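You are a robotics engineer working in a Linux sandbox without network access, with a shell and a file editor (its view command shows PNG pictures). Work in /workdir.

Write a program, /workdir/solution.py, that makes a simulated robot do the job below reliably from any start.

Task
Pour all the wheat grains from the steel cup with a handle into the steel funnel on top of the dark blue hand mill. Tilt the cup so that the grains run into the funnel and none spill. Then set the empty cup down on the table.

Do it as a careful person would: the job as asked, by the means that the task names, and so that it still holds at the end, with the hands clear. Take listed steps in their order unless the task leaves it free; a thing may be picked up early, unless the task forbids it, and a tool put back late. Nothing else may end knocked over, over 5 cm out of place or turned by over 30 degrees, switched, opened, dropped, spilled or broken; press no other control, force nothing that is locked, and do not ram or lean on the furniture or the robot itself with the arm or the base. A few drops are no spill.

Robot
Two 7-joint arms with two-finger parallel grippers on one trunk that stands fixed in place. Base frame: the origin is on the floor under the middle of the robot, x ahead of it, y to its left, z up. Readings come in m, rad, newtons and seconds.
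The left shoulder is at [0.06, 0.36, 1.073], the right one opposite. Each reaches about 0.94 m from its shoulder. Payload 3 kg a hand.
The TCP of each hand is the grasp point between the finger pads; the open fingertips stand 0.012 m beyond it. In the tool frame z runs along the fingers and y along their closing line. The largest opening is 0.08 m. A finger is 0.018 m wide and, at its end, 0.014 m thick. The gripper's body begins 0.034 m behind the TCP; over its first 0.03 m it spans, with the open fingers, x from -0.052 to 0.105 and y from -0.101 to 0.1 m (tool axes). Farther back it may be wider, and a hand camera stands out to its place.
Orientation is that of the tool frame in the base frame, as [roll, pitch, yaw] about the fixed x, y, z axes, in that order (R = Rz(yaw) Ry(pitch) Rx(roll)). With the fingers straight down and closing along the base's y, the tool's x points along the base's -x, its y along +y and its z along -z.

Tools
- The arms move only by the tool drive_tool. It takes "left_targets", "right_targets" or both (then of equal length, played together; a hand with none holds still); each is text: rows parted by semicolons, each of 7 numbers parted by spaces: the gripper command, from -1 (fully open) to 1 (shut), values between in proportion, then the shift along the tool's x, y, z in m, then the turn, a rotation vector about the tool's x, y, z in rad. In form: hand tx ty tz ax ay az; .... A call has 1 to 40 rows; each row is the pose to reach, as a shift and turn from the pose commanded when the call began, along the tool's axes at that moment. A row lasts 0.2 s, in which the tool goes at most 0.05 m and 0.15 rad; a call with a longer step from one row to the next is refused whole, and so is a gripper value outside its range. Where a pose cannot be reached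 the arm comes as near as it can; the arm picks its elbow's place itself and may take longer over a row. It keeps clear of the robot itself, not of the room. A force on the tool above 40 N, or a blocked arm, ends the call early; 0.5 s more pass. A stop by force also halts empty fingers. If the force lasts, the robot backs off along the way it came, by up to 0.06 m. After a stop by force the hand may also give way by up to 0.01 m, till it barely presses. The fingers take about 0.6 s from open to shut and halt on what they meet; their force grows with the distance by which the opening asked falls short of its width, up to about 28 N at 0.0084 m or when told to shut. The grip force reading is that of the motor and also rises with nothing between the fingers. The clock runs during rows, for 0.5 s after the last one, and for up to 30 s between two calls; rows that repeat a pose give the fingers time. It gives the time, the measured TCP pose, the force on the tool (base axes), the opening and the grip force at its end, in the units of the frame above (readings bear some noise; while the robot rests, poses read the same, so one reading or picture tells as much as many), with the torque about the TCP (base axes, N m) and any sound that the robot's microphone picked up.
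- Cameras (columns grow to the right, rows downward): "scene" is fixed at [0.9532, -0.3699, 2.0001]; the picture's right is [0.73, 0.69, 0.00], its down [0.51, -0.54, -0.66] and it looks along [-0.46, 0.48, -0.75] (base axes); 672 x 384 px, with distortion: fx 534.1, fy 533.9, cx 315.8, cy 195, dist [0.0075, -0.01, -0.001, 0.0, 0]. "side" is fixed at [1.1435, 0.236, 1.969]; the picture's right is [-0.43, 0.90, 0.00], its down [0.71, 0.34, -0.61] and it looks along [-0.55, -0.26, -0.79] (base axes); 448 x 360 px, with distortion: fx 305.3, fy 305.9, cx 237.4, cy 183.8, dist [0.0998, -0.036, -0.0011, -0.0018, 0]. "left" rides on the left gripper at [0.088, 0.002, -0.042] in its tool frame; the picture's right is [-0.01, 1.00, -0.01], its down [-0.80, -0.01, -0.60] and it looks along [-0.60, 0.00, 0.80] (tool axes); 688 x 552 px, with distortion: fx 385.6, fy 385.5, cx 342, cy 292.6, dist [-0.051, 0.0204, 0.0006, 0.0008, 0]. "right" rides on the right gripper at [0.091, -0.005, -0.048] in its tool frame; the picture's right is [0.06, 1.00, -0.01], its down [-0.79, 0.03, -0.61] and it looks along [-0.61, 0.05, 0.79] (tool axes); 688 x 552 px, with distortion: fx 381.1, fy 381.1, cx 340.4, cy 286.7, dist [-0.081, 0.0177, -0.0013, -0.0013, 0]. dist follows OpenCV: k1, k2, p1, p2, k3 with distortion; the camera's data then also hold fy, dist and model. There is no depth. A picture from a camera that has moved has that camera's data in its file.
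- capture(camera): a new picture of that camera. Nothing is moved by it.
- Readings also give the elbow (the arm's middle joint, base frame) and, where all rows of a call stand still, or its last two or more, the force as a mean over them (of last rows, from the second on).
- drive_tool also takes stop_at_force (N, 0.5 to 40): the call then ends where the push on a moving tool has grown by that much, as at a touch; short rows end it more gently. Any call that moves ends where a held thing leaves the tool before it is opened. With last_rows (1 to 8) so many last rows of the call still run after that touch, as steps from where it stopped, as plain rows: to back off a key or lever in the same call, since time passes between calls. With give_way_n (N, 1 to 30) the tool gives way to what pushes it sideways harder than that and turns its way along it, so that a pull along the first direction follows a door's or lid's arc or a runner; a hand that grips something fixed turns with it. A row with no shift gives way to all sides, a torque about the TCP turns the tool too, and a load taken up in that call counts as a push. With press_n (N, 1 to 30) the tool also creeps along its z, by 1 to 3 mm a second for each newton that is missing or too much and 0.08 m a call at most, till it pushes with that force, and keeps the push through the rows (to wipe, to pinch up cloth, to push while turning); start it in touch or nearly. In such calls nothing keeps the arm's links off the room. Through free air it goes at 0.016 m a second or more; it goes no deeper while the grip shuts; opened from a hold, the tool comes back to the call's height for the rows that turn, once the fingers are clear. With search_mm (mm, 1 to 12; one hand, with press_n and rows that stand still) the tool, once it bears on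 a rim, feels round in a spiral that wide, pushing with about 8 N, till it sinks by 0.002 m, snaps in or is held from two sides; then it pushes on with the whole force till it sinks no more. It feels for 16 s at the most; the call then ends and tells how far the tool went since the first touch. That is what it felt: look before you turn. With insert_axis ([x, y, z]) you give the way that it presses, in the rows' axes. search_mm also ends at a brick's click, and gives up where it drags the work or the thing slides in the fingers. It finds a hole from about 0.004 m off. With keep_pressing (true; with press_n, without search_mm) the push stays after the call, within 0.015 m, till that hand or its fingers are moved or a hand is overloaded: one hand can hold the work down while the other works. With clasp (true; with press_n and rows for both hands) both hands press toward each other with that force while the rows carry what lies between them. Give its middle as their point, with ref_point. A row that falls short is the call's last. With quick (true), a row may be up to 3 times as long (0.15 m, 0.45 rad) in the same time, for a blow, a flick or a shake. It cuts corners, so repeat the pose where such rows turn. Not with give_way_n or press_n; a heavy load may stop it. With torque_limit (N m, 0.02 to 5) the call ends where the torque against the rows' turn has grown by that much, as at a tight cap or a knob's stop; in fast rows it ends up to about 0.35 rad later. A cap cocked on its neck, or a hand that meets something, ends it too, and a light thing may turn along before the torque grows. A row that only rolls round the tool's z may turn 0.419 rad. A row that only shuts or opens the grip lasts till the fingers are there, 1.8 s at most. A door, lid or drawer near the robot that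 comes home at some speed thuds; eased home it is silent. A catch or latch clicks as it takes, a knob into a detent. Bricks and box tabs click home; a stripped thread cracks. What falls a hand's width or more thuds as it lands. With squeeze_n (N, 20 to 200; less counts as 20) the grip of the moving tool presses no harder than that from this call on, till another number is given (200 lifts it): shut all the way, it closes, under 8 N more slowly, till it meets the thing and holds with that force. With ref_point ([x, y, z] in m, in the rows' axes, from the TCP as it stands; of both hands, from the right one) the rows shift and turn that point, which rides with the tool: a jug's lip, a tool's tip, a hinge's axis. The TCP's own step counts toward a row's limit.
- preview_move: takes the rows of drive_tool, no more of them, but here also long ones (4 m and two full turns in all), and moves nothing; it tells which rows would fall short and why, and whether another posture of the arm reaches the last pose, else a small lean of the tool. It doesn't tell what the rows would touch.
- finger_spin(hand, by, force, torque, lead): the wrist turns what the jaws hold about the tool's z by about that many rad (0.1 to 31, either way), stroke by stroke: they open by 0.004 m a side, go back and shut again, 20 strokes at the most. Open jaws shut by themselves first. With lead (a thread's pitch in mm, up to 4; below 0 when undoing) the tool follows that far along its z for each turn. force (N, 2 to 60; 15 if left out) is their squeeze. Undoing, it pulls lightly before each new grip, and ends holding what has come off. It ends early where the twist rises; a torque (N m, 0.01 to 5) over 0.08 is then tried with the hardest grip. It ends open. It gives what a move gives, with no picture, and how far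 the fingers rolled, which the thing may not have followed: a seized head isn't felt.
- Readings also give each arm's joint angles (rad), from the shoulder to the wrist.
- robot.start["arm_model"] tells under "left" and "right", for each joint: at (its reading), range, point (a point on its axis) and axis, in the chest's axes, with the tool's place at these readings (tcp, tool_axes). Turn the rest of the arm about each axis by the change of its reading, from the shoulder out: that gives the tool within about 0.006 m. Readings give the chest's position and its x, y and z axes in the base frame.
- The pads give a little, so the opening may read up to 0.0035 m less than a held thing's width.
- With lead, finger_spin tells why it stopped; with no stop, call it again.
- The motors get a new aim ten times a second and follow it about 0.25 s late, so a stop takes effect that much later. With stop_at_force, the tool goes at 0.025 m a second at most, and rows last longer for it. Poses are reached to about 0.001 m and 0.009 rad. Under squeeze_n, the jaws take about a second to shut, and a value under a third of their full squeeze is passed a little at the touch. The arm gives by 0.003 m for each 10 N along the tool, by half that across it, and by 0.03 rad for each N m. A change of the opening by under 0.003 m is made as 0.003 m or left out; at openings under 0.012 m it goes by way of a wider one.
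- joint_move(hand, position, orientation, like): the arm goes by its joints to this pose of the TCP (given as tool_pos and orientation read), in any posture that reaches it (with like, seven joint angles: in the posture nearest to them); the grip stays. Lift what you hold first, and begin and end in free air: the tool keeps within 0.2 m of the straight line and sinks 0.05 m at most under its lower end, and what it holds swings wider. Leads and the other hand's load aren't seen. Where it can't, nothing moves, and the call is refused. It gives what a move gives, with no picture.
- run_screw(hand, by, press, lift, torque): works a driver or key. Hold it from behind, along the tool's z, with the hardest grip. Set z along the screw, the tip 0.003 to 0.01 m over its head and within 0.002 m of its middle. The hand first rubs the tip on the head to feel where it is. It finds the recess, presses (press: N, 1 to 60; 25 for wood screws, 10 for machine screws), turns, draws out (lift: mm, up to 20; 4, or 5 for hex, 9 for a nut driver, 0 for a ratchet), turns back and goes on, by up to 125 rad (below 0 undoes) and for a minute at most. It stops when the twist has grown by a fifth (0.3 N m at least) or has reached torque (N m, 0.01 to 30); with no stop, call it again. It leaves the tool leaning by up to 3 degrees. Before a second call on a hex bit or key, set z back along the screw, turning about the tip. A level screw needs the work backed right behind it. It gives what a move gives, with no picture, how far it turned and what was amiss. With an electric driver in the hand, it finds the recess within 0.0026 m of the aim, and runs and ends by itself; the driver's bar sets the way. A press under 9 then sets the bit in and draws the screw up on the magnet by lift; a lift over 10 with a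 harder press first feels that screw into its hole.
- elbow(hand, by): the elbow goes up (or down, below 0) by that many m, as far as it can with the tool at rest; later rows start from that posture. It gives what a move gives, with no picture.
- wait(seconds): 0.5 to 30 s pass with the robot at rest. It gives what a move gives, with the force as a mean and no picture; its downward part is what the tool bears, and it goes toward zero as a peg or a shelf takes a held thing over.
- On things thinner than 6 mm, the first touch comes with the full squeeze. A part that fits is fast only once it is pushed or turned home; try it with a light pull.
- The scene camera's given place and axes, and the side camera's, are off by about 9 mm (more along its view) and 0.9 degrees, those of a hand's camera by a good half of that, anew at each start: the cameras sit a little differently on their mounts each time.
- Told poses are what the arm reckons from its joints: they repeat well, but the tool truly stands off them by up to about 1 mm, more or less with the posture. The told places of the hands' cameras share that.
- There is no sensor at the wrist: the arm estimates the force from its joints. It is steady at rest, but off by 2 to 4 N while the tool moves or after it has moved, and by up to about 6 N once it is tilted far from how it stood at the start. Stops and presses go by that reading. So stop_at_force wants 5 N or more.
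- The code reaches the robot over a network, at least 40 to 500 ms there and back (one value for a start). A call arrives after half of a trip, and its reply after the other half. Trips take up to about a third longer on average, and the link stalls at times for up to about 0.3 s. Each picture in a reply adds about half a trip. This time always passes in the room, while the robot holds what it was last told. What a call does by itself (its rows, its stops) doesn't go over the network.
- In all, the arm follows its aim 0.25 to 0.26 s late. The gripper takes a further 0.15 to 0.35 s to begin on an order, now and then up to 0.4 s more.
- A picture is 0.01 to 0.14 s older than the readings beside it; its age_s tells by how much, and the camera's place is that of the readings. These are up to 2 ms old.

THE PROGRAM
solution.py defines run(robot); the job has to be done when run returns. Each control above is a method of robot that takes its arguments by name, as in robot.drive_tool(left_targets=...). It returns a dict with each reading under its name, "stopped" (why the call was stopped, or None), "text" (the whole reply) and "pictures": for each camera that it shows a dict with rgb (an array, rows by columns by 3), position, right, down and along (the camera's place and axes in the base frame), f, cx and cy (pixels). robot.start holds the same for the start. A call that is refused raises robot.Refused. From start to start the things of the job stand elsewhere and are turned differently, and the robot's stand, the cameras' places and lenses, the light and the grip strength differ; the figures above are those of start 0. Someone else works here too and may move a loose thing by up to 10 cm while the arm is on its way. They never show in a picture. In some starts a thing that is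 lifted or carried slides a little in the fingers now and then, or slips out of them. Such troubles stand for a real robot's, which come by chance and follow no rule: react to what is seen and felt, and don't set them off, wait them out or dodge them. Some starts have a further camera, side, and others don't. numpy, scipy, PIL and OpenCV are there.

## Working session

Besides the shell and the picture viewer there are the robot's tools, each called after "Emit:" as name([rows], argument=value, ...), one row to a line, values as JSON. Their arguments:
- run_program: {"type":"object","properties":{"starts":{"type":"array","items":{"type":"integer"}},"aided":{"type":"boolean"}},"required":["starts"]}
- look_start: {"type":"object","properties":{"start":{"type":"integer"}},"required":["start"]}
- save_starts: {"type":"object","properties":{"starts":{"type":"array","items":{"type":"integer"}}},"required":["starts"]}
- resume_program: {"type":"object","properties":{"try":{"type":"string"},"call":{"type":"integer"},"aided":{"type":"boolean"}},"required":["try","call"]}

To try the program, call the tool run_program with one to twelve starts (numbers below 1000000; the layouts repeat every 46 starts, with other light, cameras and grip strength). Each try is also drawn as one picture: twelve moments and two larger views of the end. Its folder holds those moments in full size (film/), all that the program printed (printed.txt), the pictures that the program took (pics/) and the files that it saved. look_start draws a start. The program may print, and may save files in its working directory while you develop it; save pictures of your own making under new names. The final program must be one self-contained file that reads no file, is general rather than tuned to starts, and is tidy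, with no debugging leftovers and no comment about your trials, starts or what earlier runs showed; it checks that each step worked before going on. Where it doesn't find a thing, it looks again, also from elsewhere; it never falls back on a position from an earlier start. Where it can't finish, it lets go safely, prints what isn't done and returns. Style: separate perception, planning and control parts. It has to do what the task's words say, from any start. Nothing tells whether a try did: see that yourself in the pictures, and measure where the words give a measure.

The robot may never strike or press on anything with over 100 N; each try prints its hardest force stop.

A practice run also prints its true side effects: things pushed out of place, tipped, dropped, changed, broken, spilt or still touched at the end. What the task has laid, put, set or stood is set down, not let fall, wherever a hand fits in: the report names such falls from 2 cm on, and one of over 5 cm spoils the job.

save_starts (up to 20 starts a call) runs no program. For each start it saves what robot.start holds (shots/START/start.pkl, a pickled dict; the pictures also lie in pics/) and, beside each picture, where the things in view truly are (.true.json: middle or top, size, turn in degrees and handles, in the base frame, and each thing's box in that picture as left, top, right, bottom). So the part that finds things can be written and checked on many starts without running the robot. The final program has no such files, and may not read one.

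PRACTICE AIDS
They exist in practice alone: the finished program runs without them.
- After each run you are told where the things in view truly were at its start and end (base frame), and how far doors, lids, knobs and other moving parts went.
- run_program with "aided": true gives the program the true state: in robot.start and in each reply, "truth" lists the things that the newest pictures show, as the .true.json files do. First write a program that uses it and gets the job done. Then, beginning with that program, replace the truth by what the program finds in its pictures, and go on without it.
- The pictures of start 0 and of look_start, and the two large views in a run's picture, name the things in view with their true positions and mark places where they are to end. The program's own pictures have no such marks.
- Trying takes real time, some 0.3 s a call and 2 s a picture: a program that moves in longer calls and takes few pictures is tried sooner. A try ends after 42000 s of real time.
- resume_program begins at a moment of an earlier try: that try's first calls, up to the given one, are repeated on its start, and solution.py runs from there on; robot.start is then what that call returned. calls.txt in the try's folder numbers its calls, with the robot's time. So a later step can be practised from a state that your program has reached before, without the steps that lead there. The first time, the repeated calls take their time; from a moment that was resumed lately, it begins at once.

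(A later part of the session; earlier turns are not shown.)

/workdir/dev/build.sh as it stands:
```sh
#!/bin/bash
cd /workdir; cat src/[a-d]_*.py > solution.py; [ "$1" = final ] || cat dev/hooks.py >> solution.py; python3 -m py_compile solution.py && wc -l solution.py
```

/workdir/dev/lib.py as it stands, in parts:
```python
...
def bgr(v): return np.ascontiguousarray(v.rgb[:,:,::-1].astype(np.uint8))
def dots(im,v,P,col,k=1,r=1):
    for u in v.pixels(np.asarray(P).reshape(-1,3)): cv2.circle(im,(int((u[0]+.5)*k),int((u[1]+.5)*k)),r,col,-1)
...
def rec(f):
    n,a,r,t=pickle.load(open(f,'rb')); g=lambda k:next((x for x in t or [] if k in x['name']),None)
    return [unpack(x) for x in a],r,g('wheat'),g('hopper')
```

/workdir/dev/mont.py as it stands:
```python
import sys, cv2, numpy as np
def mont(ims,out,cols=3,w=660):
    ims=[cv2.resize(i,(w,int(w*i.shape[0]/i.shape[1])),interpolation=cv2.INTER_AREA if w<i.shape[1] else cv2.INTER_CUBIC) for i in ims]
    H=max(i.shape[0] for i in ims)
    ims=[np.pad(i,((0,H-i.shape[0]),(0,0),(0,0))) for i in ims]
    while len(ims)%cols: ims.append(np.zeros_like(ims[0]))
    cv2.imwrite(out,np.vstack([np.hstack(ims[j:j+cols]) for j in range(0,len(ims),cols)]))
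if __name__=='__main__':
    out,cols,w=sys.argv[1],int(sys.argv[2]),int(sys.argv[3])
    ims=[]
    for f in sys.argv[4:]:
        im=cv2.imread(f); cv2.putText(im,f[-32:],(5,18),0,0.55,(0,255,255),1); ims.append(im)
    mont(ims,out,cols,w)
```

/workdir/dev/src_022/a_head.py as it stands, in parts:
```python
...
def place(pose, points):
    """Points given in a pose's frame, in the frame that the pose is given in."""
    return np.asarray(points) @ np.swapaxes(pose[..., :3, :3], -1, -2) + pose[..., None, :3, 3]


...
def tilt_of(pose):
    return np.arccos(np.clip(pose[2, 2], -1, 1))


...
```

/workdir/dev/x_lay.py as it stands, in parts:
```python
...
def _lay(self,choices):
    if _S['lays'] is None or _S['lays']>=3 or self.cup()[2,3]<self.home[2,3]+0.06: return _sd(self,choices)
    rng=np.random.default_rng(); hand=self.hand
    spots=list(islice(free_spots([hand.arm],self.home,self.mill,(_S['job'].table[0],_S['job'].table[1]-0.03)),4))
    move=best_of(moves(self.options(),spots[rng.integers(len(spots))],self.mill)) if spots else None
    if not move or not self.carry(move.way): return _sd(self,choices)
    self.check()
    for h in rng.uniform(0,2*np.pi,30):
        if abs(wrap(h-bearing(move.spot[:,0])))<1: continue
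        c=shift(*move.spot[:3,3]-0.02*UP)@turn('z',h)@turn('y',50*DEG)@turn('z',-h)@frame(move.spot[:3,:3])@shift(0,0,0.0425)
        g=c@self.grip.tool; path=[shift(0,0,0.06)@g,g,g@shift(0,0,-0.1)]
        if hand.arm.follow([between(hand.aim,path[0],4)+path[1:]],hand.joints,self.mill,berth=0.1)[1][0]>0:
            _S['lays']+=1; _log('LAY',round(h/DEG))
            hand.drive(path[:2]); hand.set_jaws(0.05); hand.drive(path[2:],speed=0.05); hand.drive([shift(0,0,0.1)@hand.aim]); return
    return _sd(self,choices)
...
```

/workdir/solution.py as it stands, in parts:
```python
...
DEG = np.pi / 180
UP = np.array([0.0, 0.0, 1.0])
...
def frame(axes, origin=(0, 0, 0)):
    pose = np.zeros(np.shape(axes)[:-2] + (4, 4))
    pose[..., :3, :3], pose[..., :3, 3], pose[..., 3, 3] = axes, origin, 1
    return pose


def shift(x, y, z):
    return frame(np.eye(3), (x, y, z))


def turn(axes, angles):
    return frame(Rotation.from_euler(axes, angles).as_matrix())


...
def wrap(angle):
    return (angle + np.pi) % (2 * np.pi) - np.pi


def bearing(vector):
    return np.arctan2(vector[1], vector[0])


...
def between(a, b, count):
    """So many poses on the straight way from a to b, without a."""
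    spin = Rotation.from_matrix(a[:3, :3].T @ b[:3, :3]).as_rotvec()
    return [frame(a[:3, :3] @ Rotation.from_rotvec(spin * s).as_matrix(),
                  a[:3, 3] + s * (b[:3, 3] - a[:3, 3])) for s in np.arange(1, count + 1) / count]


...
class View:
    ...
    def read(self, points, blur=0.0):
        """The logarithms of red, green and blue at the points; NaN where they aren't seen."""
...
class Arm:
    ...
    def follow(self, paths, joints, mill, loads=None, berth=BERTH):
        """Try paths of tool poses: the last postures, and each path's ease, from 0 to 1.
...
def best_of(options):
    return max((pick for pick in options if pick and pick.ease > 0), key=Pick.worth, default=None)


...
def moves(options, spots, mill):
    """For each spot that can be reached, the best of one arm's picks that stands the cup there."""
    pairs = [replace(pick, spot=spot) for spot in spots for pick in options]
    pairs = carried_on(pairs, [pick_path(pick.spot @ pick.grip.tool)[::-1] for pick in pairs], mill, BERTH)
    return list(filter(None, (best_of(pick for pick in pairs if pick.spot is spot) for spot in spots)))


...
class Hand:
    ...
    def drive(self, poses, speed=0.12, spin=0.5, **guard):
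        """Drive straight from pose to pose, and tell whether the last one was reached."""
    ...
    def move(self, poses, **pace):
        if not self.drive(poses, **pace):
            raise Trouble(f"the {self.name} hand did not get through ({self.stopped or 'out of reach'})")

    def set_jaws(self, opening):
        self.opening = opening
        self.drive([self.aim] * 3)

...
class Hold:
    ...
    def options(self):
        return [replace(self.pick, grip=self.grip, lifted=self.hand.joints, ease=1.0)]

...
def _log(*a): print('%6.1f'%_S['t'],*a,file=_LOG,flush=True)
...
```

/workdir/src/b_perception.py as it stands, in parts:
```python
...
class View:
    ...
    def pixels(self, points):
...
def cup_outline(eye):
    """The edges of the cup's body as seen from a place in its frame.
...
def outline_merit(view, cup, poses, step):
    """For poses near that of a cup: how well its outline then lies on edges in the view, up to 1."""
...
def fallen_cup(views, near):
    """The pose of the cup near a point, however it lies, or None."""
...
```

```bash
cd /workdir && grep -c LAY runs/023*/log.txt; for s in 023_start49; do echo "=== $s"; n=$(grep -n "left the tool" runs/$s/log.txt | head -1 | cut -d: -f1); sed -n "$((n-6)),$((n+2))p" runs/$s/log.txt | cut -c1-290; done; tail -22 runs/023_start51/log.txt | cut -c1-160; grep -h "left the tool" runs/0{09,12,13,16,22,23}*/log.txt | cut -c1-45,100-150
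```

```text
runs/023_start116/log.txt:0
runs/023_start49/log.txt:0
runs/023_start51/log.txt:0
runs/023_start52/log.txt:0
runs/023_start54/log.txt:1
runs/023_start56/log.txt:0
runs/023_start57/log.txt:1
runs/023_start64/log.txt:0
=== 023_start49
 114.7 drive r [ 0.801 -0.341  1.329] q [-0.16  0.17  0.11  1.63  1.77  0.7  -2.68]  room 0.016 gap 0.0029 F [-1.  1. -4.] 
 114.7 SEE 31 cup_in_hand tilt 94.5 true 98 err [ 1.  2. -0.] rot [-0.3  0.  -0. ] pos [-32.8 -10.6 -25.7]
 120.3 drive r [ 0.769 -0.364  1.36 ] q [-0.24  0.12  0.1   1.82  2.39  1.13 -3.12]  room 0.016 gap 0.0029 F [-0.  2. -4.] 
 122.8 wait r [ 0.77  -0.364  1.36 ] q [-0.24  0.12  0.1   1.82  2.39  1.13 -3.11]  room 0.016 gap 0.0029 F [-0.  2. -4.] 
 122.8 SEE 32 cup_in_hand tilt 127.0 true 128 err [1. 2. 0.] rot [ 1.3 -1.7  0.1] pos [-32.3 -11.5 -27.8]
 129.6 drive r [ 0.602 -0.384  1.306] q [-0.04 -0.11  0.03  1.62 -0.1   1.49 -3.  ]  room 0.099 gap 0.0029 F [ 0.  2. -1.] 
 131.7 drive r [ 0.604 -0.294  1.298] q [ 0.03 -0.02  0.15  1.52 -0.16  1.62 -2.23]  room 0.095 gap 0.0 F [-1.  1. -1.] {'stopped': 'stopped in row 7 (right hand): the held thing left the tool; the commanded pose is now the measured one', 'heard': 'thud', 'stopped in row 7 (right hand)': '
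 133.3 drive r [ 0.604 -0.294  1.298] q [ 0.03 -0.02  0.15  1.52 -0.16  1.62 -2.23]  room 0.096 gap 0.036 F [-1.  1. -1.] {'heard': 'thud'}
 135.2 joint r [ 0.469 -0.363  1.406] q [ 0.18 -0.31 -0.08  1.54 -0.18  1.89 -1.44] dq 0.00 room 0.248 gap 0.036 F [ 1.  2. -1.] 
 156.2 drive r [0.433 0.337 0.967] q [ 0.66  0.9   0.66  1.19 -0.6   1.04 -3.18]  room 0.134 gap 0.0356 F [-0.  1. -1.] 
 158.0 drive r [0.419 0.315 1.105] q [ 0.62  0.72  0.74  1.16 -0.51  1.25 -3.22]  room 0.136 gap 0.0356 F [ 0.  0. -2.] 
 159.7 joint r [0.519 0.145 1.214] q [ 0.53  0.39  0.5   1.25 -0.44  1.48 -2.57] dq 0.02 room 0.196 gap 0.0356 F [ 1.  2. -3.] 
 161.5 joint r [ 0.54  -0.066  1.336] q [ 0.37  0.06  0.33  1.35 -0.36  1.7  -1.93] dq 0.10 room 0.156 gap 0.0356 F [ 1.  1. -1.] 
 163.9 joint r [ 0.467 -0.278  1.425] q [ 0.39 -0.27 -0.03  1.45 -0.28  1.94 -1.3 ] dq 0.01 room 0.284 gap 0.0356 F [ 0.  2. -1.] 
 165.5 joint r [ 0.32  -0.449  1.452] q [ 0.3  -0.6  -0.29  1.55 -0.19  2.16 -0.66] dq 0.02 room 0.325 gap 0.0356 F [ 0. -0. -1.] 
 165.5 SEE 37 bare_table 
 165.5 SEE 38 locate_cups [array([0.47 , 0.342, 0.946])] true ([0.492, 0.329, 0.904], 0)
 165.5 SEE 39 locate_newcomers [array([0.465, 0.355, 0.901])] true ([0.492, 0.329, 0.904], 0)
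 168.1 joint l [0.487 0.287 1.105] q [ 0.27 -0.07  0.09  2.06 -0.39  1.67 -0.62] dq 0.02 room 0.221 gap 0.036 F [ 0. -2.  0.] 
 168.1 SEE 40 find [0.471 0.339 0.946] cup err [-0.2 -1.1 -0.9]
 168.1 SEE 41 cup_pose yaw -28 true -29.0
 169.9 joint l [0.466 0.33  1.115] q [ 0.1  -0.29  0.04  2.23 -0.16  1.48 -0.52] dq 0.00 room 0.216 gap 0.036 F [-1. -2.  0.] 
 169.9 SEE 42 find [0.472 0.34  0.946] cup err [ 0.1 -0.8 -1.3]
 169.9 SEE 43 cup_pose yaw -30 true -29.0
 169.9 SEE 44 holds_grain False
 172.3 joint l [0.32  0.45  1.453] q [ 0.25 -0.59 -0.27  1.55 -0.18  2.15 -0.69] dq 0.02 room 0.325 gap 0.036 F [ 0. -2. -0.] 
 175.1 joint r [ 0.53  -0.313  1.47 ] q [ 0.34 -0.16 -0.06  1.28 -0.36  1.79 -1.48] dq 0.02 room 0.299 gap 0.0356 F [ 1.  2. -1.] 
 177.0 joint r [ 0.694 -0.122  1.413] q [ 0.34  0.26  0.19  1.03 -0.54  1.41 -2.31] dq 0.01 room 0.173 gap 0.0356 F [ 0.  2. -2.] 
 177.0 SEE 45 holds_grain True
 179.9 joint r [ 0.53 -0.31  1.47] q [ 0.33 -0.17 -0.05  1.29 -0.37  1.78 -1.48] dq 0.01 room 0.299 gap 0.0356 F [1. 2. 0.] 
 181.7 joint r [ 0.321 -0.45   1.452] q [ 0.3  -0.6  -0.29  1.55 -0.19  2.16 -0.66] dq 0.02 room 0.325 gap 0.0356 F [-2.  0. -1.] 
  57.0 drive l [0.836 0.394 1.006] q [-0.02  . -1.] {'stopped': 'stopped in row 8 (left hand): t
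 229.1 drive r [0.556 0.029 1.238] q [ 0.38  0 F [-0. -1. -0.] {'stopped': 'stopped in row 12 (r
  95.1 drive r [0.425 0.27  1.021] q [ 0.84  0 F [ 1. -1. -1.] {'stopped': 'stopped in row 10 (r
 190.5 drive r [0.434 0.244 0.975] q [0.74 0. 2. 1.] {'stopped': 'stopped in row 13 (right hand)
 145.9 drive r [0.42  0.041 1.014] q [ 0.51 -0 F [-0. -1. -2.] {'stopped': 'stopped in row 20 (r
 223.9 drive l [ 0.366 -0.063  0.989] q [ 0.7 0.0 F [ 1.  1. -2.] {'stopped': 'stopped in row 7 
 152.6 drive r [ 0.485 -0.07   1.152] q [ 0.5 0.0 F [ 1.  0. -0.] {'stopped': 'stopped in row 11
 209.8 drive r [ 0.493 -0.036  1.097] q [ 0.3 0.0 F [ 2.  1. -0.] {'stopped': 'stopped in row 16
 131.7 drive r [ 0.604 -0.294  1.298] q [ 0.0 0.0 F [-1.  1. -1.] {'stopped': 'stopped in row 7 
```

```bash
cd /workdir && python3 - <<'EOF'
s=open('dev/x_lay.py').read()
i=s.index("    for h in rng"); j=s.index("    return _sd(self,choices)\nHold.set_down")
s=s[:i]+'''    for k,h in enumerate(rng.uniform(0,2*np.pi,60)):
        if abs(wrap(h-bearing(move.spot[:,0])))<0.8: continue
        c=shift(*move.spot[:3,3]+0.04*UP)@turn('z',h)@turn('y',(70-k)*DEG)@turn('z',-h)@frame(move.spot[:3,:3])@shift(0,0,0.0425)
        g=c@self.grip.tool
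        if hand.arm.follow([between(hand.aim,g,5)],hand.joints,self.mill,berth=0.06)[1][0]>0:
            _S['lays']+=1; _log('LAY',round(h/DEG),70-k)
            hand.drive([g]); hand.set_jaws(0.08); hand.drive([shift(0,0,0.06)@hand.aim@shift(0,0,-0.05)]); return
    _log('LAY none')
'''+s[j:]
s=s.replace("    move=best_of(moves(self.options(),spots[rng.integers(len(spots))],self.mill)) if spots else None\n","    move=next(filter(None,(best_of(moves(self.options(),spots[i],self.mill)) for i in rng.permutation(len(spots)))),None)\n    if not move: _log('LAY nomove',len(spots))\n").replace("-0.03)),4)","-0.02)),5)")
open('dev/x_lay.py','w').write(s)
EOF
dev/build.sh; cat dev/x_lay.py >> solution.py
```

```text
1293 solution.py
```

Emit:
run_program(starts=[51,52,54,56,57,64], aided=true)

```text
start 51: the program ran to its end; ended at 839 s after 333 calls; force stops 0; side effects: wheat cup tipped; picture: runs/024_start51/film.png
truly, at the start (base frame, m): cup of wheat middle [0.704, 0.084, 0.904], turned -44.0 degrees; grain mill's hopper middle [0.735, -0.133, 1.179], turned 1.0 degrees
truly, at the end (base frame, m): cup of wheat middle [0.796, 0.225, 0.889], turned -65.0 degrees; grain mill's hopper middle [0.735, -0.133, 1.179], turned 1.0 degrees
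truly, parts that move: grain mill crank turns from 0 (shut) to 360 (open) degrees: 0 at the start, 0 to 0 on the way, 0 at the end; burr screw turns from 0 (shut) to 90 (open) degrees: 0 at the start, 0 to 0 on the way, 0 at the end; grain mill crank grip turns from 0 (shut) to 360 (open) degrees: 0 at the start, 0 to 0 on the way, 0 at the end; kitchen scale tare button slides from 0 (shut) to 2 (open) mm: -0 at the start, -0 to -0 on the way, -0 at the end; table right north drawer slides from 0 (shut) to 288 (open) mm: 0 at the start, 0 to 0 on the way, 0 at the end
Looking again, because neither hand can get at the cup.
Looking again, because neither hand can get at the cup.
Looking again, because neither hand can get at the cup.
Looking again, because neither hand can get at the cup.
Looking again, because neither hand can get at the cup.
Looking again, because neither hand can get at the cup.
Looking again, because neither hand can get at the cup.
Looking again, because neither hand can get at the cup.
Looking again, because neither hand can get at the cup.
Looking again, because neither hand can get at the cup.
Looking again, because neither hand can get at the cup.
Looking again, because neither hand can get at the cup.
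Not done: the cup was not seen standing empty on the table. The cup has been poured.

start 52: the program ran to its end; ended at 762 s after 305 calls; force stops 0; side effects: none; picture: runs/024_start52/film.png
truly, at the start (base frame, m): cup of wheat middle [0.863, 0.299, 0.899], turned -62.0 degrees; grain mill's hopper middle [0.717, -0.139, 1.174], turned 5.0 degrees
truly, at the end (base frame, m): cup of wheat middle [0.512, -0.011, 0.897], turned 50.0 degrees; grain mill's hopper middle [0.717, -0.139, 1.174], turned 5.0 degrees
truly, parts that move: grain mill crank turns from 0 (shut) to 360 (open) degrees: 0 at the start, 0 to 0 on the way, 0 at the end; burr screw turns from 0 (shut) to 90 (open) degrees: 0 at the start, 0 to 0 on the way, 0 at the end; kitchen scale tare button slides from 0 (shut) to 2 (open) mm: -0 at the start, -0 to -0 on the way, -0 at the end; grain mill crank grip turns from 0 (shut) to 360 (open) degrees: 0 at the start, 0 to 0 on the way, 0 at the end
Looking again, because the right hand did not get through (out of reach).
Not done: the cup was not found on the table. The cup has been poured.

start 54: the program ran to its end; ended at 170 s after 88 calls; force stops 0; side effects: none; picture: runs/024_start54/film.png
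truly, at the start (base frame, m): cup of wheat middle [0.675, 0.248, 0.899], turned 76.0 degrees; grain mill's hopper middle [0.667, -0.213, 1.174], turned 5.0 degrees
truly, at the end (base frame, m): cup of wheat middle [0.621, 0.088, 0.899], turned -150.0 degrees; grain mill's hopper middle [0.667, -0.213, 1.174], turned 5.0 degrees
truly, parts that move: burr screw turns from 0 (shut) to 90 (open) degrees: 0 at the start, 0 to 0 on the way, 0 at the end; grain mill crank turns from 0 (shut) to 360 (open) degrees: 0 at the start, 0 to 0 on the way, 0 at the end; kitchen scale tare button slides from 0 (shut) to 2 (open) mm: -0 at the start, -0 to -0 on the way, -0 at the end; grain mill crank grip turns from 0 (shut) to 360 (open) degrees: 0 at the start, 0 to 0 on the way, 0 at the end
The wheat is in the funnel and the empty cup stands on the table.

start 56: the program ran to its end; ended at 186 s after 98 calls; force stops 0; side effects: none; picture: runs/024_start56/film.png
truly, at the start (base frame, m): cup of wheat middle [0.819, -0.043, 0.901], turned -175.0 degrees; grain mill's hopper middle [0.691, -0.177, 1.176], turned -6.0 degrees
truly, at the end (base frame, m): cup of wheat middle [0.48, 0.265, 0.901], turned 31.0 degrees; grain mill's hopper middle [0.691, -0.177, 1.176], turned -6.0 degrees
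truly, parts that move: grain mill crank turns from 0 (shut) to 360 (open) degrees: 0 at the start, 0 to 0 on the way, 0 at the end; burr screw turns from 0 (shut) to 90 (open) degrees: 0 at the start, 0 to 0 on the way, 0 at the end; grain mill crank grip turns from 0 (shut) to 360 (open) degrees: 0 at the start, 0 to 0 on the way, 0 at the end; kitchen scale tare button slides from 0 (shut) to 2 (open) mm: -0 at the start, -0 to -0 on the way, -0 at the end; table left south drawer slides from 0 (shut) to 288 (open) mm: 0 at the start, 0 to 0 on the way, 0 at the end
The wheat is in the funnel and the empty cup stands on the table.

start 57: the program ran to its end; ended at 202 s after 90 calls; force stops 0; side effects: none; picture: runs/024_start57/film.png
truly, at the start (base frame, m): cup of wheat middle [0.372, 0.157, 0.902], turned -156.0 degrees; grain mill's hopper middle [0.661, -0.249, 1.177], turned 4.0 degrees
truly, at the end (base frame, m): cup of wheat middle [0.695, -0.066, 0.902], turned -127.0 degrees; grain mill's hopper middle [0.661, -0.249, 1.177], turned 4.0 degrees
truly, parts that move: grain mill crank turns from 0 (shut) to 360 (open) degrees: 0 at the start, 0 to 0 on the way, 0 at the end; burr screw turns from 0 (shut) to 90 (open) degrees: 0 at the start, 0 to 0 on the way, 0 at the end; kitchen scale tare button slides from 0 (shut) to 2 (open) mm: -0 at the start, -0 to -0 on the way, -0 at the end; grain mill crank grip turns from 0 (shut) to 360 (open) degrees: 0 at the start, 0 to 0 on the way, 0 at the end
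Looking again, because the right hand did not get through (out of reach).
The wheat is in the funnel and the empty cup stands on the table.

start 64: the program ran to its end; ended at 368 s after 180 calls; force stops 0; side effects: none; picture: runs/024_start64/film.png
truly, at the start (base frame, m): cup of wheat middle [0.728, 0.267, 0.894], turned 126.0 degrees; grain mill's hopper middle [0.693, -0.184, 1.169], turned -2.0 degrees
truly, at the end (base frame, m): cup of wheat middle [0.699, 0.299, 0.894], turned -27.0 degrees; grain mill's hopper middle [0.693, -0.184, 1.169], turned -2.0 degrees
truly, parts that move: grain mill crank turns from 0 (shut) to 360 (open) degrees: 0 at the start, 0 to 0 on the way, 0 at the end; burr screw turns from 0 (shut) to 90 (open) degrees: 0 at the start, 0 to 0 on the way, 0 at the end; kitchen scale tare button slides from 0 (shut) to 2 (open) mm: -0 at the start, -0 to -0 on the way, -0 at the end; grain mill crank grip turns from 0 (shut) to 360 (open) degrees: 0 at the start, 0 to 0 on the way, 0 at the end; table right north drawer slides from 0 (shut) to 288 (open) mm: 0 at the start, 0 to 0 on the way, 0 at the end
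Looking again, because the cup is not seen where the fingers should hold it.
The wheat is in the funnel and the empty cup stands on the table.
```

```bash
cd /workdir && for s in 52 57 64; do echo "=== $s"; n=$(grep -n "LAY" runs/024_start$s/log.txt | head -1 | cut -d: -f1); sed -n "$n,\$p" runs/024_start$s/log.txt | grep -v "joint\|bare_table" | cut -c1-190 | head -$((s==52?48:62)); done
```

```text
=== 52
 148.1 LAY 187 69
 151.8 drive r [0.679 0.102 0.993] q [ 1.05  0.63 -0.38  1.68 -1.89  0.68 -0.43]  room 0.093 gap 0.0029 F [-0.  3. -2.] 
 153.8 drive r [0.678 0.103 0.994] q [ 1.05  0.62 -0.38  1.68 -1.88  0.68 -0.43]  room 0.094 gap 0.0798 F [ 1.  3. -1.] 
 155.3 drive r [0.63  0.102 1.065] q [ 1.15  0.41 -0.4   1.84 -1.82  0.73 -0.54]  room 0.132 gap 0.0798 F [-0.  4. -1.] 
 157.1 drive r [0.629 0.102 1.065] q [ 1.15  0.41 -0.4   1.84 -1.82  0.73 -0.54]  room 0.134 gap 0.0358 F [ 0.  4. -1.] 
 161.7 SEE 35 locate_cups [array([0.701, 0.054, 0.941])] true ([0.683, 0.05, 0.897], 30)
 161.7 SEE 36 locate_newcomers [array([0.65 , 0.06 , 0.895])] true ([0.683, 0.05, 0.897], 30)
 166.4 SEE 37 find NONE
 168.7 SEE 38 find NONE
 175.8 SEE 39 find NONE
 188.7 SEE 40 cup_pose yaw -124 true -125.0
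 188.7 SEE 41 fallen_cup tilt 29.8 true 30 err [-0.  2. -1.]
 188.7 PLAN left ease 0.96 cost 0.04 side 1 pitch 79 ang 128 spot [0.476 0.396 0.941]
 220.0 drive l [0.613 0.073 1.092] q [ 0.44  0.26  0.04  1.66 -0.    1.29  0.13]  room 0.090 gap 0.0358 F [ 0. -0.  0.] 
 223.7 drive l [0.634 0.053 1.108] q [ 0.6   0.25 -0.04  1.68 -0.34  1.16  1.01]  room 0.039 gap 0.0358 F [-0. -2.  1.] 
 223.7 SEE 42 cup_again tilt 29.7 true 30 err [1. 2. 0.]
 226.4 drive l [0.663 0.08  0.995] q [ 0.55  0.38 -0.06  1.79 -0.37  0.91  1.03]  room 0.062 gap 0.0358 F [-0. -1.  1.] 
 226.4 SEE 43 cup_again tilt 30.2 true 30 err [ 0.  2. -1.]
 230.5 drive l [0.678 0.095 0.928] q [ 0.53  0.49 -0.08  1.8  -0.4   0.77  1.05]  room 0.065 gap 0.0358 F [ 1. -2.  1.] 
 232.3 drive l [0.678 0.095 0.928] q [ 0.53  0.49 -0.08  1.81 -0.4   0.77  1.05]  room 0.065 gap 0.0029 F [ 1. -1.  2.] 
 232.3 SEE 44 cup_in_hand tilt 30.0 true 30 err [ 0.  1. -2.] rot [-0.7  0.7 -0.1] pos [-21.7 -26.8 -26.8]
 235.2 drive l [0.678 0.095 1.035] q [ 0.53  0.35 -0.06  1.73 -0.35  0.98  0.97]  room 0.080 gap 0.0029 F [-0. -1. -1.] 
 235.2 SEE 45 cup_in_hand tilt 30.0 true 30 err [ 1.  1. -2.] rot [-0.1  0.  -0. ] pos [-21.6 -26.7 -27.6]
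 240.5 drive l [0.534 0.398 1.023] q [ 0.14 -0.06 -0.24  2.24  0.05  1.14 -0.24]  room 0.191 gap 0.0029 F [ 0. -0. -0.] 
 240.5 SEE 46 cup_in_hand tilt 0.4 true 1 err [ 0.  0. -2.] rot [-0.1  0.3 -0. ] pos [-21.6 -26.8 -26.6]
 240.5 LAY 21 69
 244.2 drive l [0.537 0.4   0.971] q [-0.06  0.84 -0.19  1.29  0.32  2.41 -0.35]  room 0.063 gap 0.0029 F [ 1. -1. -3.] 
 246.0 drive l [0.538 0.4   0.97 ] q [-0.06  0.84 -0.19  1.29  0.32  2.41 -0.35]  room 0.063 gap 0.0799 F [ 1. -0. -2.] 
 247.4 drive l [0.583 0.417 1.039] q [-0.14  1.02 -0.16  0.78  0.41  2.71 -0.21]  room 0.133 gap 0.0799 F [-0. -2. -3.] 
 249.2 drive l [0.582 0.418 1.039] q [-0.15  1.02 -0.16  0.79  0.42  2.71 -0.21]  room 0.131 gap 0.0363 F [ 0. -2. -3.] 
 251.0 drive l [0.593 0.421 1.042] q [-0.24  1.21 -0.01  0.44  0.48  2.84  0.  ]  room 0.136 gap 0.0363 F [ 1. -1. -3.] {'left hand out of reach, approached as far as the arm can': 'row 2 (r
 251.8 drive l [0.593 0.421 1.042] q [-0.24  1.21 -0.01  0.44  0.48  2.84  0.  ]  room 0.136 gap 0.0363 F [ 1. -1. -3.] {'left hand out of reach, approached as far as the arm can': 'row 1 (r
 256.5 SEE 48 locate_cups [] true ([0.426, 0.358, 0.883], 85)
 256.5 SEE 49 locate_newcomers [array([0.375, 0.375, 0.895])] true ([0.426, 0.358, 0.883], 85)
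 269.6 SEE 50 cup_pose yaw -70 true -70.0
 269.6 SEE 51 fallen_cup tilt 88.0 true 85 err [ 3.  0. -1.]
 269.6 PLAN right ease 0.70 cost 0.27 side 1 pitch 79 ang 269 spot [0.68  0.128 0.941]
 304.9 drive r [ 0.32  -0.449  1.453] q [ 0.34 -0.61 -0.3   1.55 -0.21  2.16 -0.64]  room 0.325 gap 0.0795 F [-0.  0. -0.] 
 313.6 drive r [0.354 0.252 1.052] q [ 0.31  0.33  0.76  2.05 -1.15  0.17 -2.98]  room 0.100 gap 0.0795 F [-2.  2. -1.] 
 313.6 SEE 52 cup_again tilt 87.8 true 85 err [ 3.  0. -1.]
 316.1 drive r [0.395 0.325 0.966] q [ 0.54  0.7   0.58  1.7  -1.4   0.23 -2.86]  room 0.084 gap 0.0795 F [-2.  1.  0.] 
 316.1 SEE 53 cup_again tilt 87.2 true 85 err [ 1. -0.  1.]
 320.1 drive r [0.418 0.367 0.918] q [ 0.61  0.92  0.56  1.46 -1.36  0.27 -2.96]  room 0.035 gap 0.0795 F [-2.  1.  1.] 
 322.1 drive r [0.419 0.366 0.926] q [ 0.62  0.9   0.55  1.46 -1.39  0.26 -2.93]  room 0.039 gap 0.0111 F [ 0.  0. 12.] 
 324.7 drive r [0.419 0.367 0.957] q [ 0.58  0.86  0.62  1.49 -1.29  0.31 -3.03]  room 0.071 gap 0.0104 F [-2.  1. -3.] 
 333.6 drive r [0.442 0.053 1.022] q [ 0.56  0.23  0.32  1.88 -0.17  1.28 -0.5 ]  room 0.135 gap 0.0104 F [ 1.  1. -1.] 
 336.2 drive r [ 0.448 -0.027  1.025] q [ 0.51  0.05  0.22  2.1  -0.07  1.18  0.2 ]  room 0.109 gap 0.0104 F [ 1.  2. -2.] 
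 336.2 SEE 54 cup_in_hand NONE
=== 57
  83.1 LAY 205 67
  86.9 drive r [0.562 0.129 0.991] q [ 0.78  0.38  0.08  2.01 -2.32  0.74 -0.49]  room 0.088 gap 0.003 F [ 1.  1. -2.] 
  88.8 drive r [0.562 0.129 0.991] q [ 0.78  0.38  0.08  2.01 -2.33  0.76 -0.48]  room 0.087 gap 0.08 F [ 2.  1. -1.] 
  90.3 drive r [0.515 0.114 1.061] q [ 0.8   0.15  0.1   2.16 -2.2   0.71 -0.6 ]  room 0.158 gap 0.08 F [ 2.  2. -0.] 
  92.2 drive r [0.515 0.113 1.062] q [ 0.79  0.15  0.1   2.16 -2.2   0.71 -0.59]  room 0.159 gap 0.0357 F [ 2.  1. -0.] 
  97.5 SEE 20 locate_cups [] true ([0.523, 0.171, 0.886], 85)
  97.5 SEE 21 locate_newcomers [array([0.475, 0.185, 0.898])] true ([0.523, 0.171, 0.886], 85)
 112.8 SEE 22 cup_pose yaw -96 true -97.0
 112.8 SEE 23 fallen_cup tilt 86.6 true 85 err [ 0. -0.  1.]
 112.8 PLAN right ease 1.00 cost 0.05 side -1 pitch 79 ang 114 spot [0.604 0.016 0.943]
 147.5 drive r [ 0.32  -0.45   1.453] q [ 0.34 -0.61 -0.3   1.55 -0.21  2.16 -0.64]  room 0.325 gap 0.08 F [ 1. -1. -0.] 
 154.3 drive r [0.426 0.236 1.083] q [ 0.83  0.51  0.44  1.43 -0.8   1.38  0.  ]  room 0.123 gap 0.08 F [1. 1. 0.] 
 154.3 SEE 24 cup_again tilt 86.5 true 85 err [-2.  1.  0.]
 157.1 drive r [0.483 0.21  0.981] q [ 0.77  0.6   0.37  1.53 -0.87  1.16  0.05]  room 0.104 gap 0.08 F [-0.  2.  0.] 
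 157.1 SEE 25 cup_again tilt 86.2 true 85 err [-2.  1.  1.]
 161.3 drive r [0.519 0.195 0.923] q [ 0.73  0.69  0.33  1.54 -0.92  1.05  0.06]  room 0.047 gap 0.08 F [ 1.  1. -2.] 
 163.2 drive r [0.523 0.197 0.941] q [ 0.74  0.67  0.32  1.53 -0.94  1.06  0.08]  room 0.060 gap 0.0105 F [ 7. -2. 28.] 
 165.9 drive r [0.521 0.196 0.963] q [ 0.73  0.64  0.34  1.52 -0.88  1.1   0.01]  room 0.087 gap 0.0027 F [ 2.  0. -2.] 
 170.9 drive r [ 0.692 -0.009  1.025] q [ 0.18  0.68  0.55  1.28 -0.55  1.33 -1.7 ]  room 0.016 gap 0.0027 F [ 2. -1. -1.] 
 170.9 SEE 26 cup_in_hand tilt 3.8 true 3 err [5. 3. 0.] rot [-0.4  3.8 -0.1] pos [-15.3  31.2 -13.2]
 170.9 LAY 114 69
 174.5 drive r [0.685 0.007 0.978] q [ 0.77  1.1   0.1   0.87 -1.25  1.88 -1.56]  room 0.050 gap 0.0027 F [ 2.  1. -1.] 
 176.6 drive r [0.685 0.007 0.977] q [ 0.77  1.1   0.1   0.87 -1.25  1.88 -1.56]  room 0.048 gap 0.08 F [ 2.  2. -1.] 
 178.2 drive r [0.665 0.05  1.048] q [ 0.88  1.26  0.04  0.44 -1.28  2.02 -1.81]  room 0.095 gap 0.08 F [ 2.  2. -1.] 
 180.2 drive r [0.665 0.05  1.048] q [ 0.88  1.27  0.04  0.44 -1.28  2.02 -1.81]  room 0.094 gap 0.0357 F [ 2.  2. -1.] 
 185.9 SEE 28 locate_cups [array([ 0.71 , -0.045,  0.943]), array([0.611, 0.039, 0.943])] true ([0.695, -0.066, 0.902], 0)
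 185.9 SEE 29 locate_newcomers [array([ 0.68 , -0.04 ,  0.898])] true ([0.695, -0.066, 0.902], 0)
 191.2 SEE 30 find [ 0.707 -0.047  0.944] cup err [-1.8  0.4  0.3]
 191.2 SEE 31 cup_pose yaw -124 true -127.0
 194.2 SEE 32 find [ 0.708 -0.046  0.945] cup err [-1.3  0.9  1.1]
 194.2 SEE 33 cup_pose yaw -130 true -127.0
 194.2 SEE 34 holds_grain False
 197.6 SEE 35 holds_grain True
=== 64
 134.8 LAY 175 64
 138.3 drive r [0.683 0.096 0.968] q [ 1.27  0.76 -0.66  1.65 -1.6   0.58 -1.17]  room 0.077 gap 0.0029 F [-4. -0. -0.] 
 140.4 drive r [0.682 0.097 0.968] q [ 1.27  0.77 -0.66  1.65 -1.61  0.59 -1.17]  room 0.076 gap 0.0798 F [-3. -1.  2.] 
 141.8 drive r [0.634 0.102 1.04 ] q [ 1.38  0.54 -0.68  1.8  -1.59  0.67 -1.28]  room 0.143 gap 0.0798 F [-3. -0.  2.] 
 143.6 drive r [0.634 0.101 1.04 ] q [ 1.38  0.54 -0.68  1.8  -1.59  0.67 -1.28]  room 0.142 gap 0.0363 F [-4. -0.  2.] 
 145.6 drive r [0.586 0.106 1.053] q [ 1.47  0.43 -0.66  1.91 -1.59  0.77 -1.28]  room 0.155 gap 0.0363 F [-1. -1. -0.] 
 147.5 drive r [0.451 0.119 1.088] q [ 1.7   0.16 -0.59  2.13 -1.53  1.08 -1.32]  room 0.093 gap 0.0363 F [-1. -1. -1.] 
 151.7 SEE 35 locate_cups [array([0.758, 0.066, 0.935]), array([0.656, 0.132, 0.935])] true ([0.745, 0.049, 0.892], 30)
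 151.7 SEE 36 locate_newcomers [array([0.71 , 0.065, 0.89 ])] true ([0.745, 0.049, 0.892], 30)
 157.6 SEE 37 find NONE
 160.0 SEE 38 find NONE
 163.7 SEE 39 find NONE
 165.7 SEE 40 find NONE
 168.5 SEE 41 find NONE
 170.5 SEE 42 find NONE
 183.9 SEE 43 cup_pose yaw -119 true -121.0
 183.9 SEE 44 fallen_cup tilt 29.9 true 30 err [ 1.  0. -0.]
 183.9 PLAN left ease 1.00 cost 0.19 side 1 pitch 70 ang 92 spot [0.524 0.38  0.935]
 215.2 drive l [0.749 0.083 1.08 ] q [ 0.25  0.63  0.22  1.16 -0.19  1.32 -2.32]  room 0.108 gap 0.0359 F [1. 0. 1.] 
 224.7 drive l [0.708 0.044 1.109] q [ 0.66  0.59 -0.24  1.15 -0.06  1.42  1.53]  room 0.069 gap 0.0359 F [-0.  1.  0.] 
 224.7 SEE 45 cup_again tilt 30.0 true 30 err [ 0. -0. -0.]
 227.2 drive l [0.717 0.062 0.991] q [ 0.64  0.63 -0.23  1.39 -0.05  1.14  1.54]  room 0.066 gap 0.0359 F [-0. -0.  1.] 
 227.2 SEE 46 cup_again tilt 30.0 true 30 err [ 0. -1. -0.]
 231.3 drive l [0.723 0.074 0.923] q [ 0.62  0.7  -0.22  1.45 -0.05  1.    1.53]  room 0.078 gap 0.0359 F [-1.  0.  1.] 
 232.9 drive l [0.722 0.073 0.923] q [ 0.62  0.7  -0.22  1.45 -0.05  1.    1.53]  room 0.078 gap 0.0031 F [-1. -0.  2.] 
 232.9 SEE 47 cup_in_hand tilt 29.2 true 30 err [-0. -2. -0.] rot [-0.3  0.9 -0.1] pos [ -2.2 -34.4 -24. ]
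 235.8 drive l [0.722 0.074 1.028] q [ 0.62  0.6  -0.23  1.34 -0.06  1.21  1.51]  room 0.069 gap 0.0031 F [-1.  0. -1.] 
 235.8 SEE 48 cup_in_hand tilt 29.6 true 30 err [-0. -1. -1.] rot [-0.8 -0.1 -0.3] pos [ -1.7 -34.4 -23.4]
 241.2 drive l [0.514 0.345 1.021] q [ 0.36 -0.27 -0.41  2.52  0.3   0.81  1.31]  room 0.192 gap 0.0031 F [ 1. -2. -1.] 
 241.2 SEE 49 cup_in_hand tilt 0.2 true 1 err [ 0. -1.  0.] rot [-0.   0.2 -0. ] pos [ -1.2 -34.3 -23.5]
 241.2 LAY 124 70
 245.1 drive l [0.511 0.349 0.963] q [ 0.54  0.29 -0.98  2.59  1.73  1.74 -0.17]  room 0.042 gap 0.003 F [ 1. -2. -0.] 
 247.4 drive l [0.511 0.349 0.963] q [ 0.54  0.28 -0.98  2.59  1.72  1.73 -0.17]  room 0.042 gap 0.08 F [ 0. -1.  1.] 
 248.8 drive l [0.487 0.393 1.024] q [ 0.52 -0.05 -1.1   2.62  1.47  1.55 -0.04]  room 0.104 gap 0.08 F [ 1. -2. -1.] 
 250.6 drive l [0.487 0.393 1.024] q [ 0.52 -0.05 -1.1   2.62  1.47  1.55 -0.04]  room 0.104 gap 0.036 F [ 0. -2. -0.] 
 252.6 drive l [0.464 0.437 1.026] q [ 0.45 -0.02 -1.17  2.59  1.36  1.65 -0.04]  room 0.105 gap 0.036 F [ 2. -3.  1.] 
 254.5 drive l [0.396 0.559 1.029] q [ 0.11  0.33 -1.22  2.39  1.2   2.1  -0.16]  room 0.108 gap 0.036 F [ 1. -3.  1.] 
 258.1 SEE 51 locate_cups [array([0.482, 0.303, 0.935])] true ([0.568, 0.232, 0.887], 63)
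 258.1 SEE 52 locate_newcomers [array([0.525, 0.235, 0.89 ])] true ([0.568, 0.232, 0.887], 63)
 261.6 SEE 53 find NONE
 263.6 SEE 54 find NONE
 267.2 SEE 55 find NONE
 279.4 SEE 56 cup_pose yaw -22 true -22.0
 279.4 SEE 57 fallen_cup tilt 64.3 true 63 err [-1. -0. -1.]
 279.4 PLAN left ease 1.00 cost 0.01 side -1 pitch 79 ang 125 spot [0.58  0.392 0.935]
 311.5 drive l [0.55  0.355 1.042] q [-0.11  0.11 -0.19  2.11  0.83  1.54  0.78]  room 0.173 gap 0.08 F [ 0. -1.  0.] 
 320.5 drive l [0.512 0.219 1.11 ] q [ 0.32 -0.32  0.04  2.35 -0.22  0.99 -2.79]  room 0.275 gap 0.08 F [ 0. -1. -0.] 
 320.5 SEE 58 cup_again tilt 64.2 true 63 err [-1. -0. -0.]
 323.2 drive l [0.534 0.235 0.994] q [ 0.29 -0.12  0.    2.46 -0.3   0.68 -2.75]  room 0.163 gap 0.08 F [-0. -1.  1.] 
 323.2 SEE 59 cup_again tilt 63.9 true 63 err [-0.  0.  1.]
 327.2 drive l [0.548 0.246 0.927] q [ 0.26  0.04 -0.02  2.48 -0.38  0.49 -2.7 ]  room 0.096 gap 0.08 F [-1. -1.  1.] 
 329.2 drive l [0.549 0.247 0.928] q [ 0.26  0.04 -0.02  2.48 -0.39  0.49 -2.68]  room 0.098 gap 0.0082 F [3. 4. 5.] 
 331.9 drive l [0.548 0.246 0.966] q [ 0.26 -0.04 -0.01  2.46 -0.33  0.59 -2.74]  room 0.135 gap 0.0081 F [ 0. -1. -2.] 
 331.9 SEE 60 cup_in_hand NONE
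 335.3 drive l [0.709 0.28  1.017] q [ 0.19  0.28 -0.06  1.9  -0.04  0.77 -2.4 ]  room 0.193 gap 0.0075 F [-1. -0. -1.] 
 335.3 SEE 61 cup_in_hand tilt 19.7 true 21 err [0. 2. 2.] rot [13.9 13.9  2.5] pos [-21.4  25.9 -34. ]
 335.3 LAY 226 66
 338.2 drive l [0.7   0.271 0.982] q [ 0.65  0.29 -0.49  2.11 -1.82  0.46 -0.87]  room 0.107 gap 0.007 F [-0. -1.  1.] 
 340.2 drive l [0.7   0.271 0.982] q [ 0.65  0.29 -0.49  2.11 -1.81  0.46 -0.87]  room 0.107 gap 0.08 F [ 1. -1.  1.] 
 341.6 drive l [0.661 0.252 1.067] q [ 0.7   0.02 -0.46  2.24 -1.62  0.57 -1.15]  room 0.192 gap 0.08 F [-1. -1. -0.] 
 343.4 drive l [0.661 0.252 1.067] q [ 0.7   0.02 -0.46  2.24 -1.62  0.57 -1.14]  room 0.191 gap 0.0364 F [-1. -1. -0.] 
 347.5 SEE 63 locate_cups [array([0.674, 0.312, 0.935])] true ([0.699, 0.299, 0.894], 0)
```

```bash
cd /workdir && s=52; n=$(grep -n "SEE 54" runs/024_start$s/log.txt | head -1 | cut -d: -f1); sed -n "$n,\$p" runs/024_start$s/log.txt | grep -v "joint\|bare_table" | cut -c1-190 | head -70; grep "LAY\|fallen_cup" runs/024_start51/log.txt | head -3; grep -h "out of reach" runs/024_start52/log.txt | head -1 | cut -c130-600
```

```text
 336.2 SEE 54 cup_in_hand NONE
 336.2 LAY 182 70
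 339.9 drive r [ 0.445 -0.026  0.972] q [ 0.51  0.    0.42  2.52 -1.69  0.92  1.86]  room 0.046 gap 0.0104 F [ 0.  2. -1.] 
 341.7 drive r [ 0.445 -0.026  0.972] q [ 0.51  0.    0.42  2.52 -1.69  0.92  1.86]  room 0.045 gap 0.0799 F [ 0.  2. -0.] 
 343.1 drive r [ 0.401 -0.02   1.054] q [ 0.57 -0.27  0.45  2.58 -1.4   0.88  1.61]  room 0.128 gap 0.0799 F [ 0.  2. -2.] 
 344.9 drive r [ 0.4   -0.02   1.054] q [ 0.57 -0.27  0.45  2.58 -1.4   0.88  1.61]  room 0.128 gap 0.0356 F [ 0.  2. -2.] 
 351.4 SEE 56 locate_cups [array([ 0.512, -0.015,  0.941])] true ([0.512, -0.011, 0.897], 30)
 351.4 SEE 57 locate_newcomers [array([ 0.49 , -0.02 ,  0.895])] true ([0.512, -0.011, 0.897], 30)
 355.5 SEE 58 find NONE
 357.2 SEE 59 find NONE
 359.3 SEE 60 find NONE
 370.1 SEE 61 cup_pose NONE
 370.1 SEE 62 fallen_cup NONE
 413.8 SEE 63 cup_pose NONE
 413.8 SEE 64 fallen_cup NONE
 449.9 SEE 66 locate_cups [array([ 0.515, -0.018,  0.941])] true ([0.512, -0.011, 0.897], 30)
 449.9 SEE 67 locate_newcomers [array([ 0.49 , -0.02 ,  0.895]), array([ 0.52 , -0.31 ,  0.895])] true ([0.512, -0.011, 0.897], 30)
 456.9 SEE 68 find NONE
 459.7 SEE 69 find NONE
 462.5 SEE 70 find NONE
 475.4 SEE 71 cup_pose NONE
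 475.4 SEE 72 fallen_cup NONE
 519.0 SEE 73 fallen_cup NONE
 570.6 SEE 74 cup_pose NONE
 570.6 SEE 75 fallen_cup NONE
 608.5 SEE 77 locate_cups [array([ 0.512, -0.021,  0.941])] true ([0.512, -0.011, 0.897], 30)
 608.5 SEE 78 locate_newcomers [array([ 0.49 , -0.025,  0.895]), array([0.205, 0.37 , 0.895])] true ([0.512, -0.011, 0.897], 30)
 614.6 SEE 79 find NONE
 616.4 SEE 80 find NONE
 618.5 SEE 81 find NONE
 629.3 SEE 82 cup_pose NONE
 629.3 SEE 83 fallen_cup NONE
 672.6 SEE 84 fallen_cup NONE
 725.6 SEE 85 cup_pose NONE
 725.6 SEE 86 fallen_cup NONE
 140.5 LAY 184 60
 180.3 SEE 38 fallen_cup tilt 86.7 true 85 err [-1. -1.  1.]
 236.6 SEE 43 fallen_cup tilt 86.2 true 85 err [-1. -1.  1.]
nd out of reach, approached as far as the arm can': 'row 2 (row 2: the arm is stretched; short by 0.003 m and 0.0 rad)'}
```

```bash
cd /workdir && cat > dev/v_fall2.py <<'EOF'
from lib import *
import lib
ims=[]
_cp=lib.cup_pose
def cp(views,body):
    global B; B=body; return _cp(views,body)
lib.cup_pose=cp
for spec in sys.argv[1:]:
    run,n=spec.split(':'); a,r,c,h=rec(glob.glob(f'/workdir/runs/{run}/rec/{int(n):03d}_*')[0]); r=fallen_cup(*a); print(c,tilt_of(B)/DEG,r is not None,np.mean([outline_merit(v,B,B[None],0.001) for v in a[0]]))
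    for v in a[0]:
        im=((bgr(v)/255)**0.7*255).astype(np.uint8)
        dots(im,v,place(B,np.vstack([e[0] for e in cup_outline(place(inv(B),v.eye)[0])])),(0,255,0))
        u=v.pixels(a[1][None])[0].astype(int); im=np.pad(im,((150,150),(150,150),(0,0)))[u[1]:u[1]+300,u[0]:u[0]+300]
        ims.append(im)
mont(ims,'viz/m.png',5,360)
EOF
dev/py dev/v_fall2.py 024_start52:62 024_start52:64
```

```text
{'name': 'cup of wheat', 'centre': [0.512, -0.011, 0.897], 'size': [0.127, 0.076, 0.085], 'yaw': 50.0, 'tilt': 30, 'foot_top_z': [0.825, 0.968]} 29.71572604814355 False 0.8291671884032621
{'name': 'cup of wheat', 'centre': [0.512, -0.011, 0.897], 'size': [0.127, 0.076, 0.085], 'yaw': 50.0, 'tilt': 30, 'foot_top_z': [0.825, 0.968]} 29.791046459252364 False 0.8008516395967116
```

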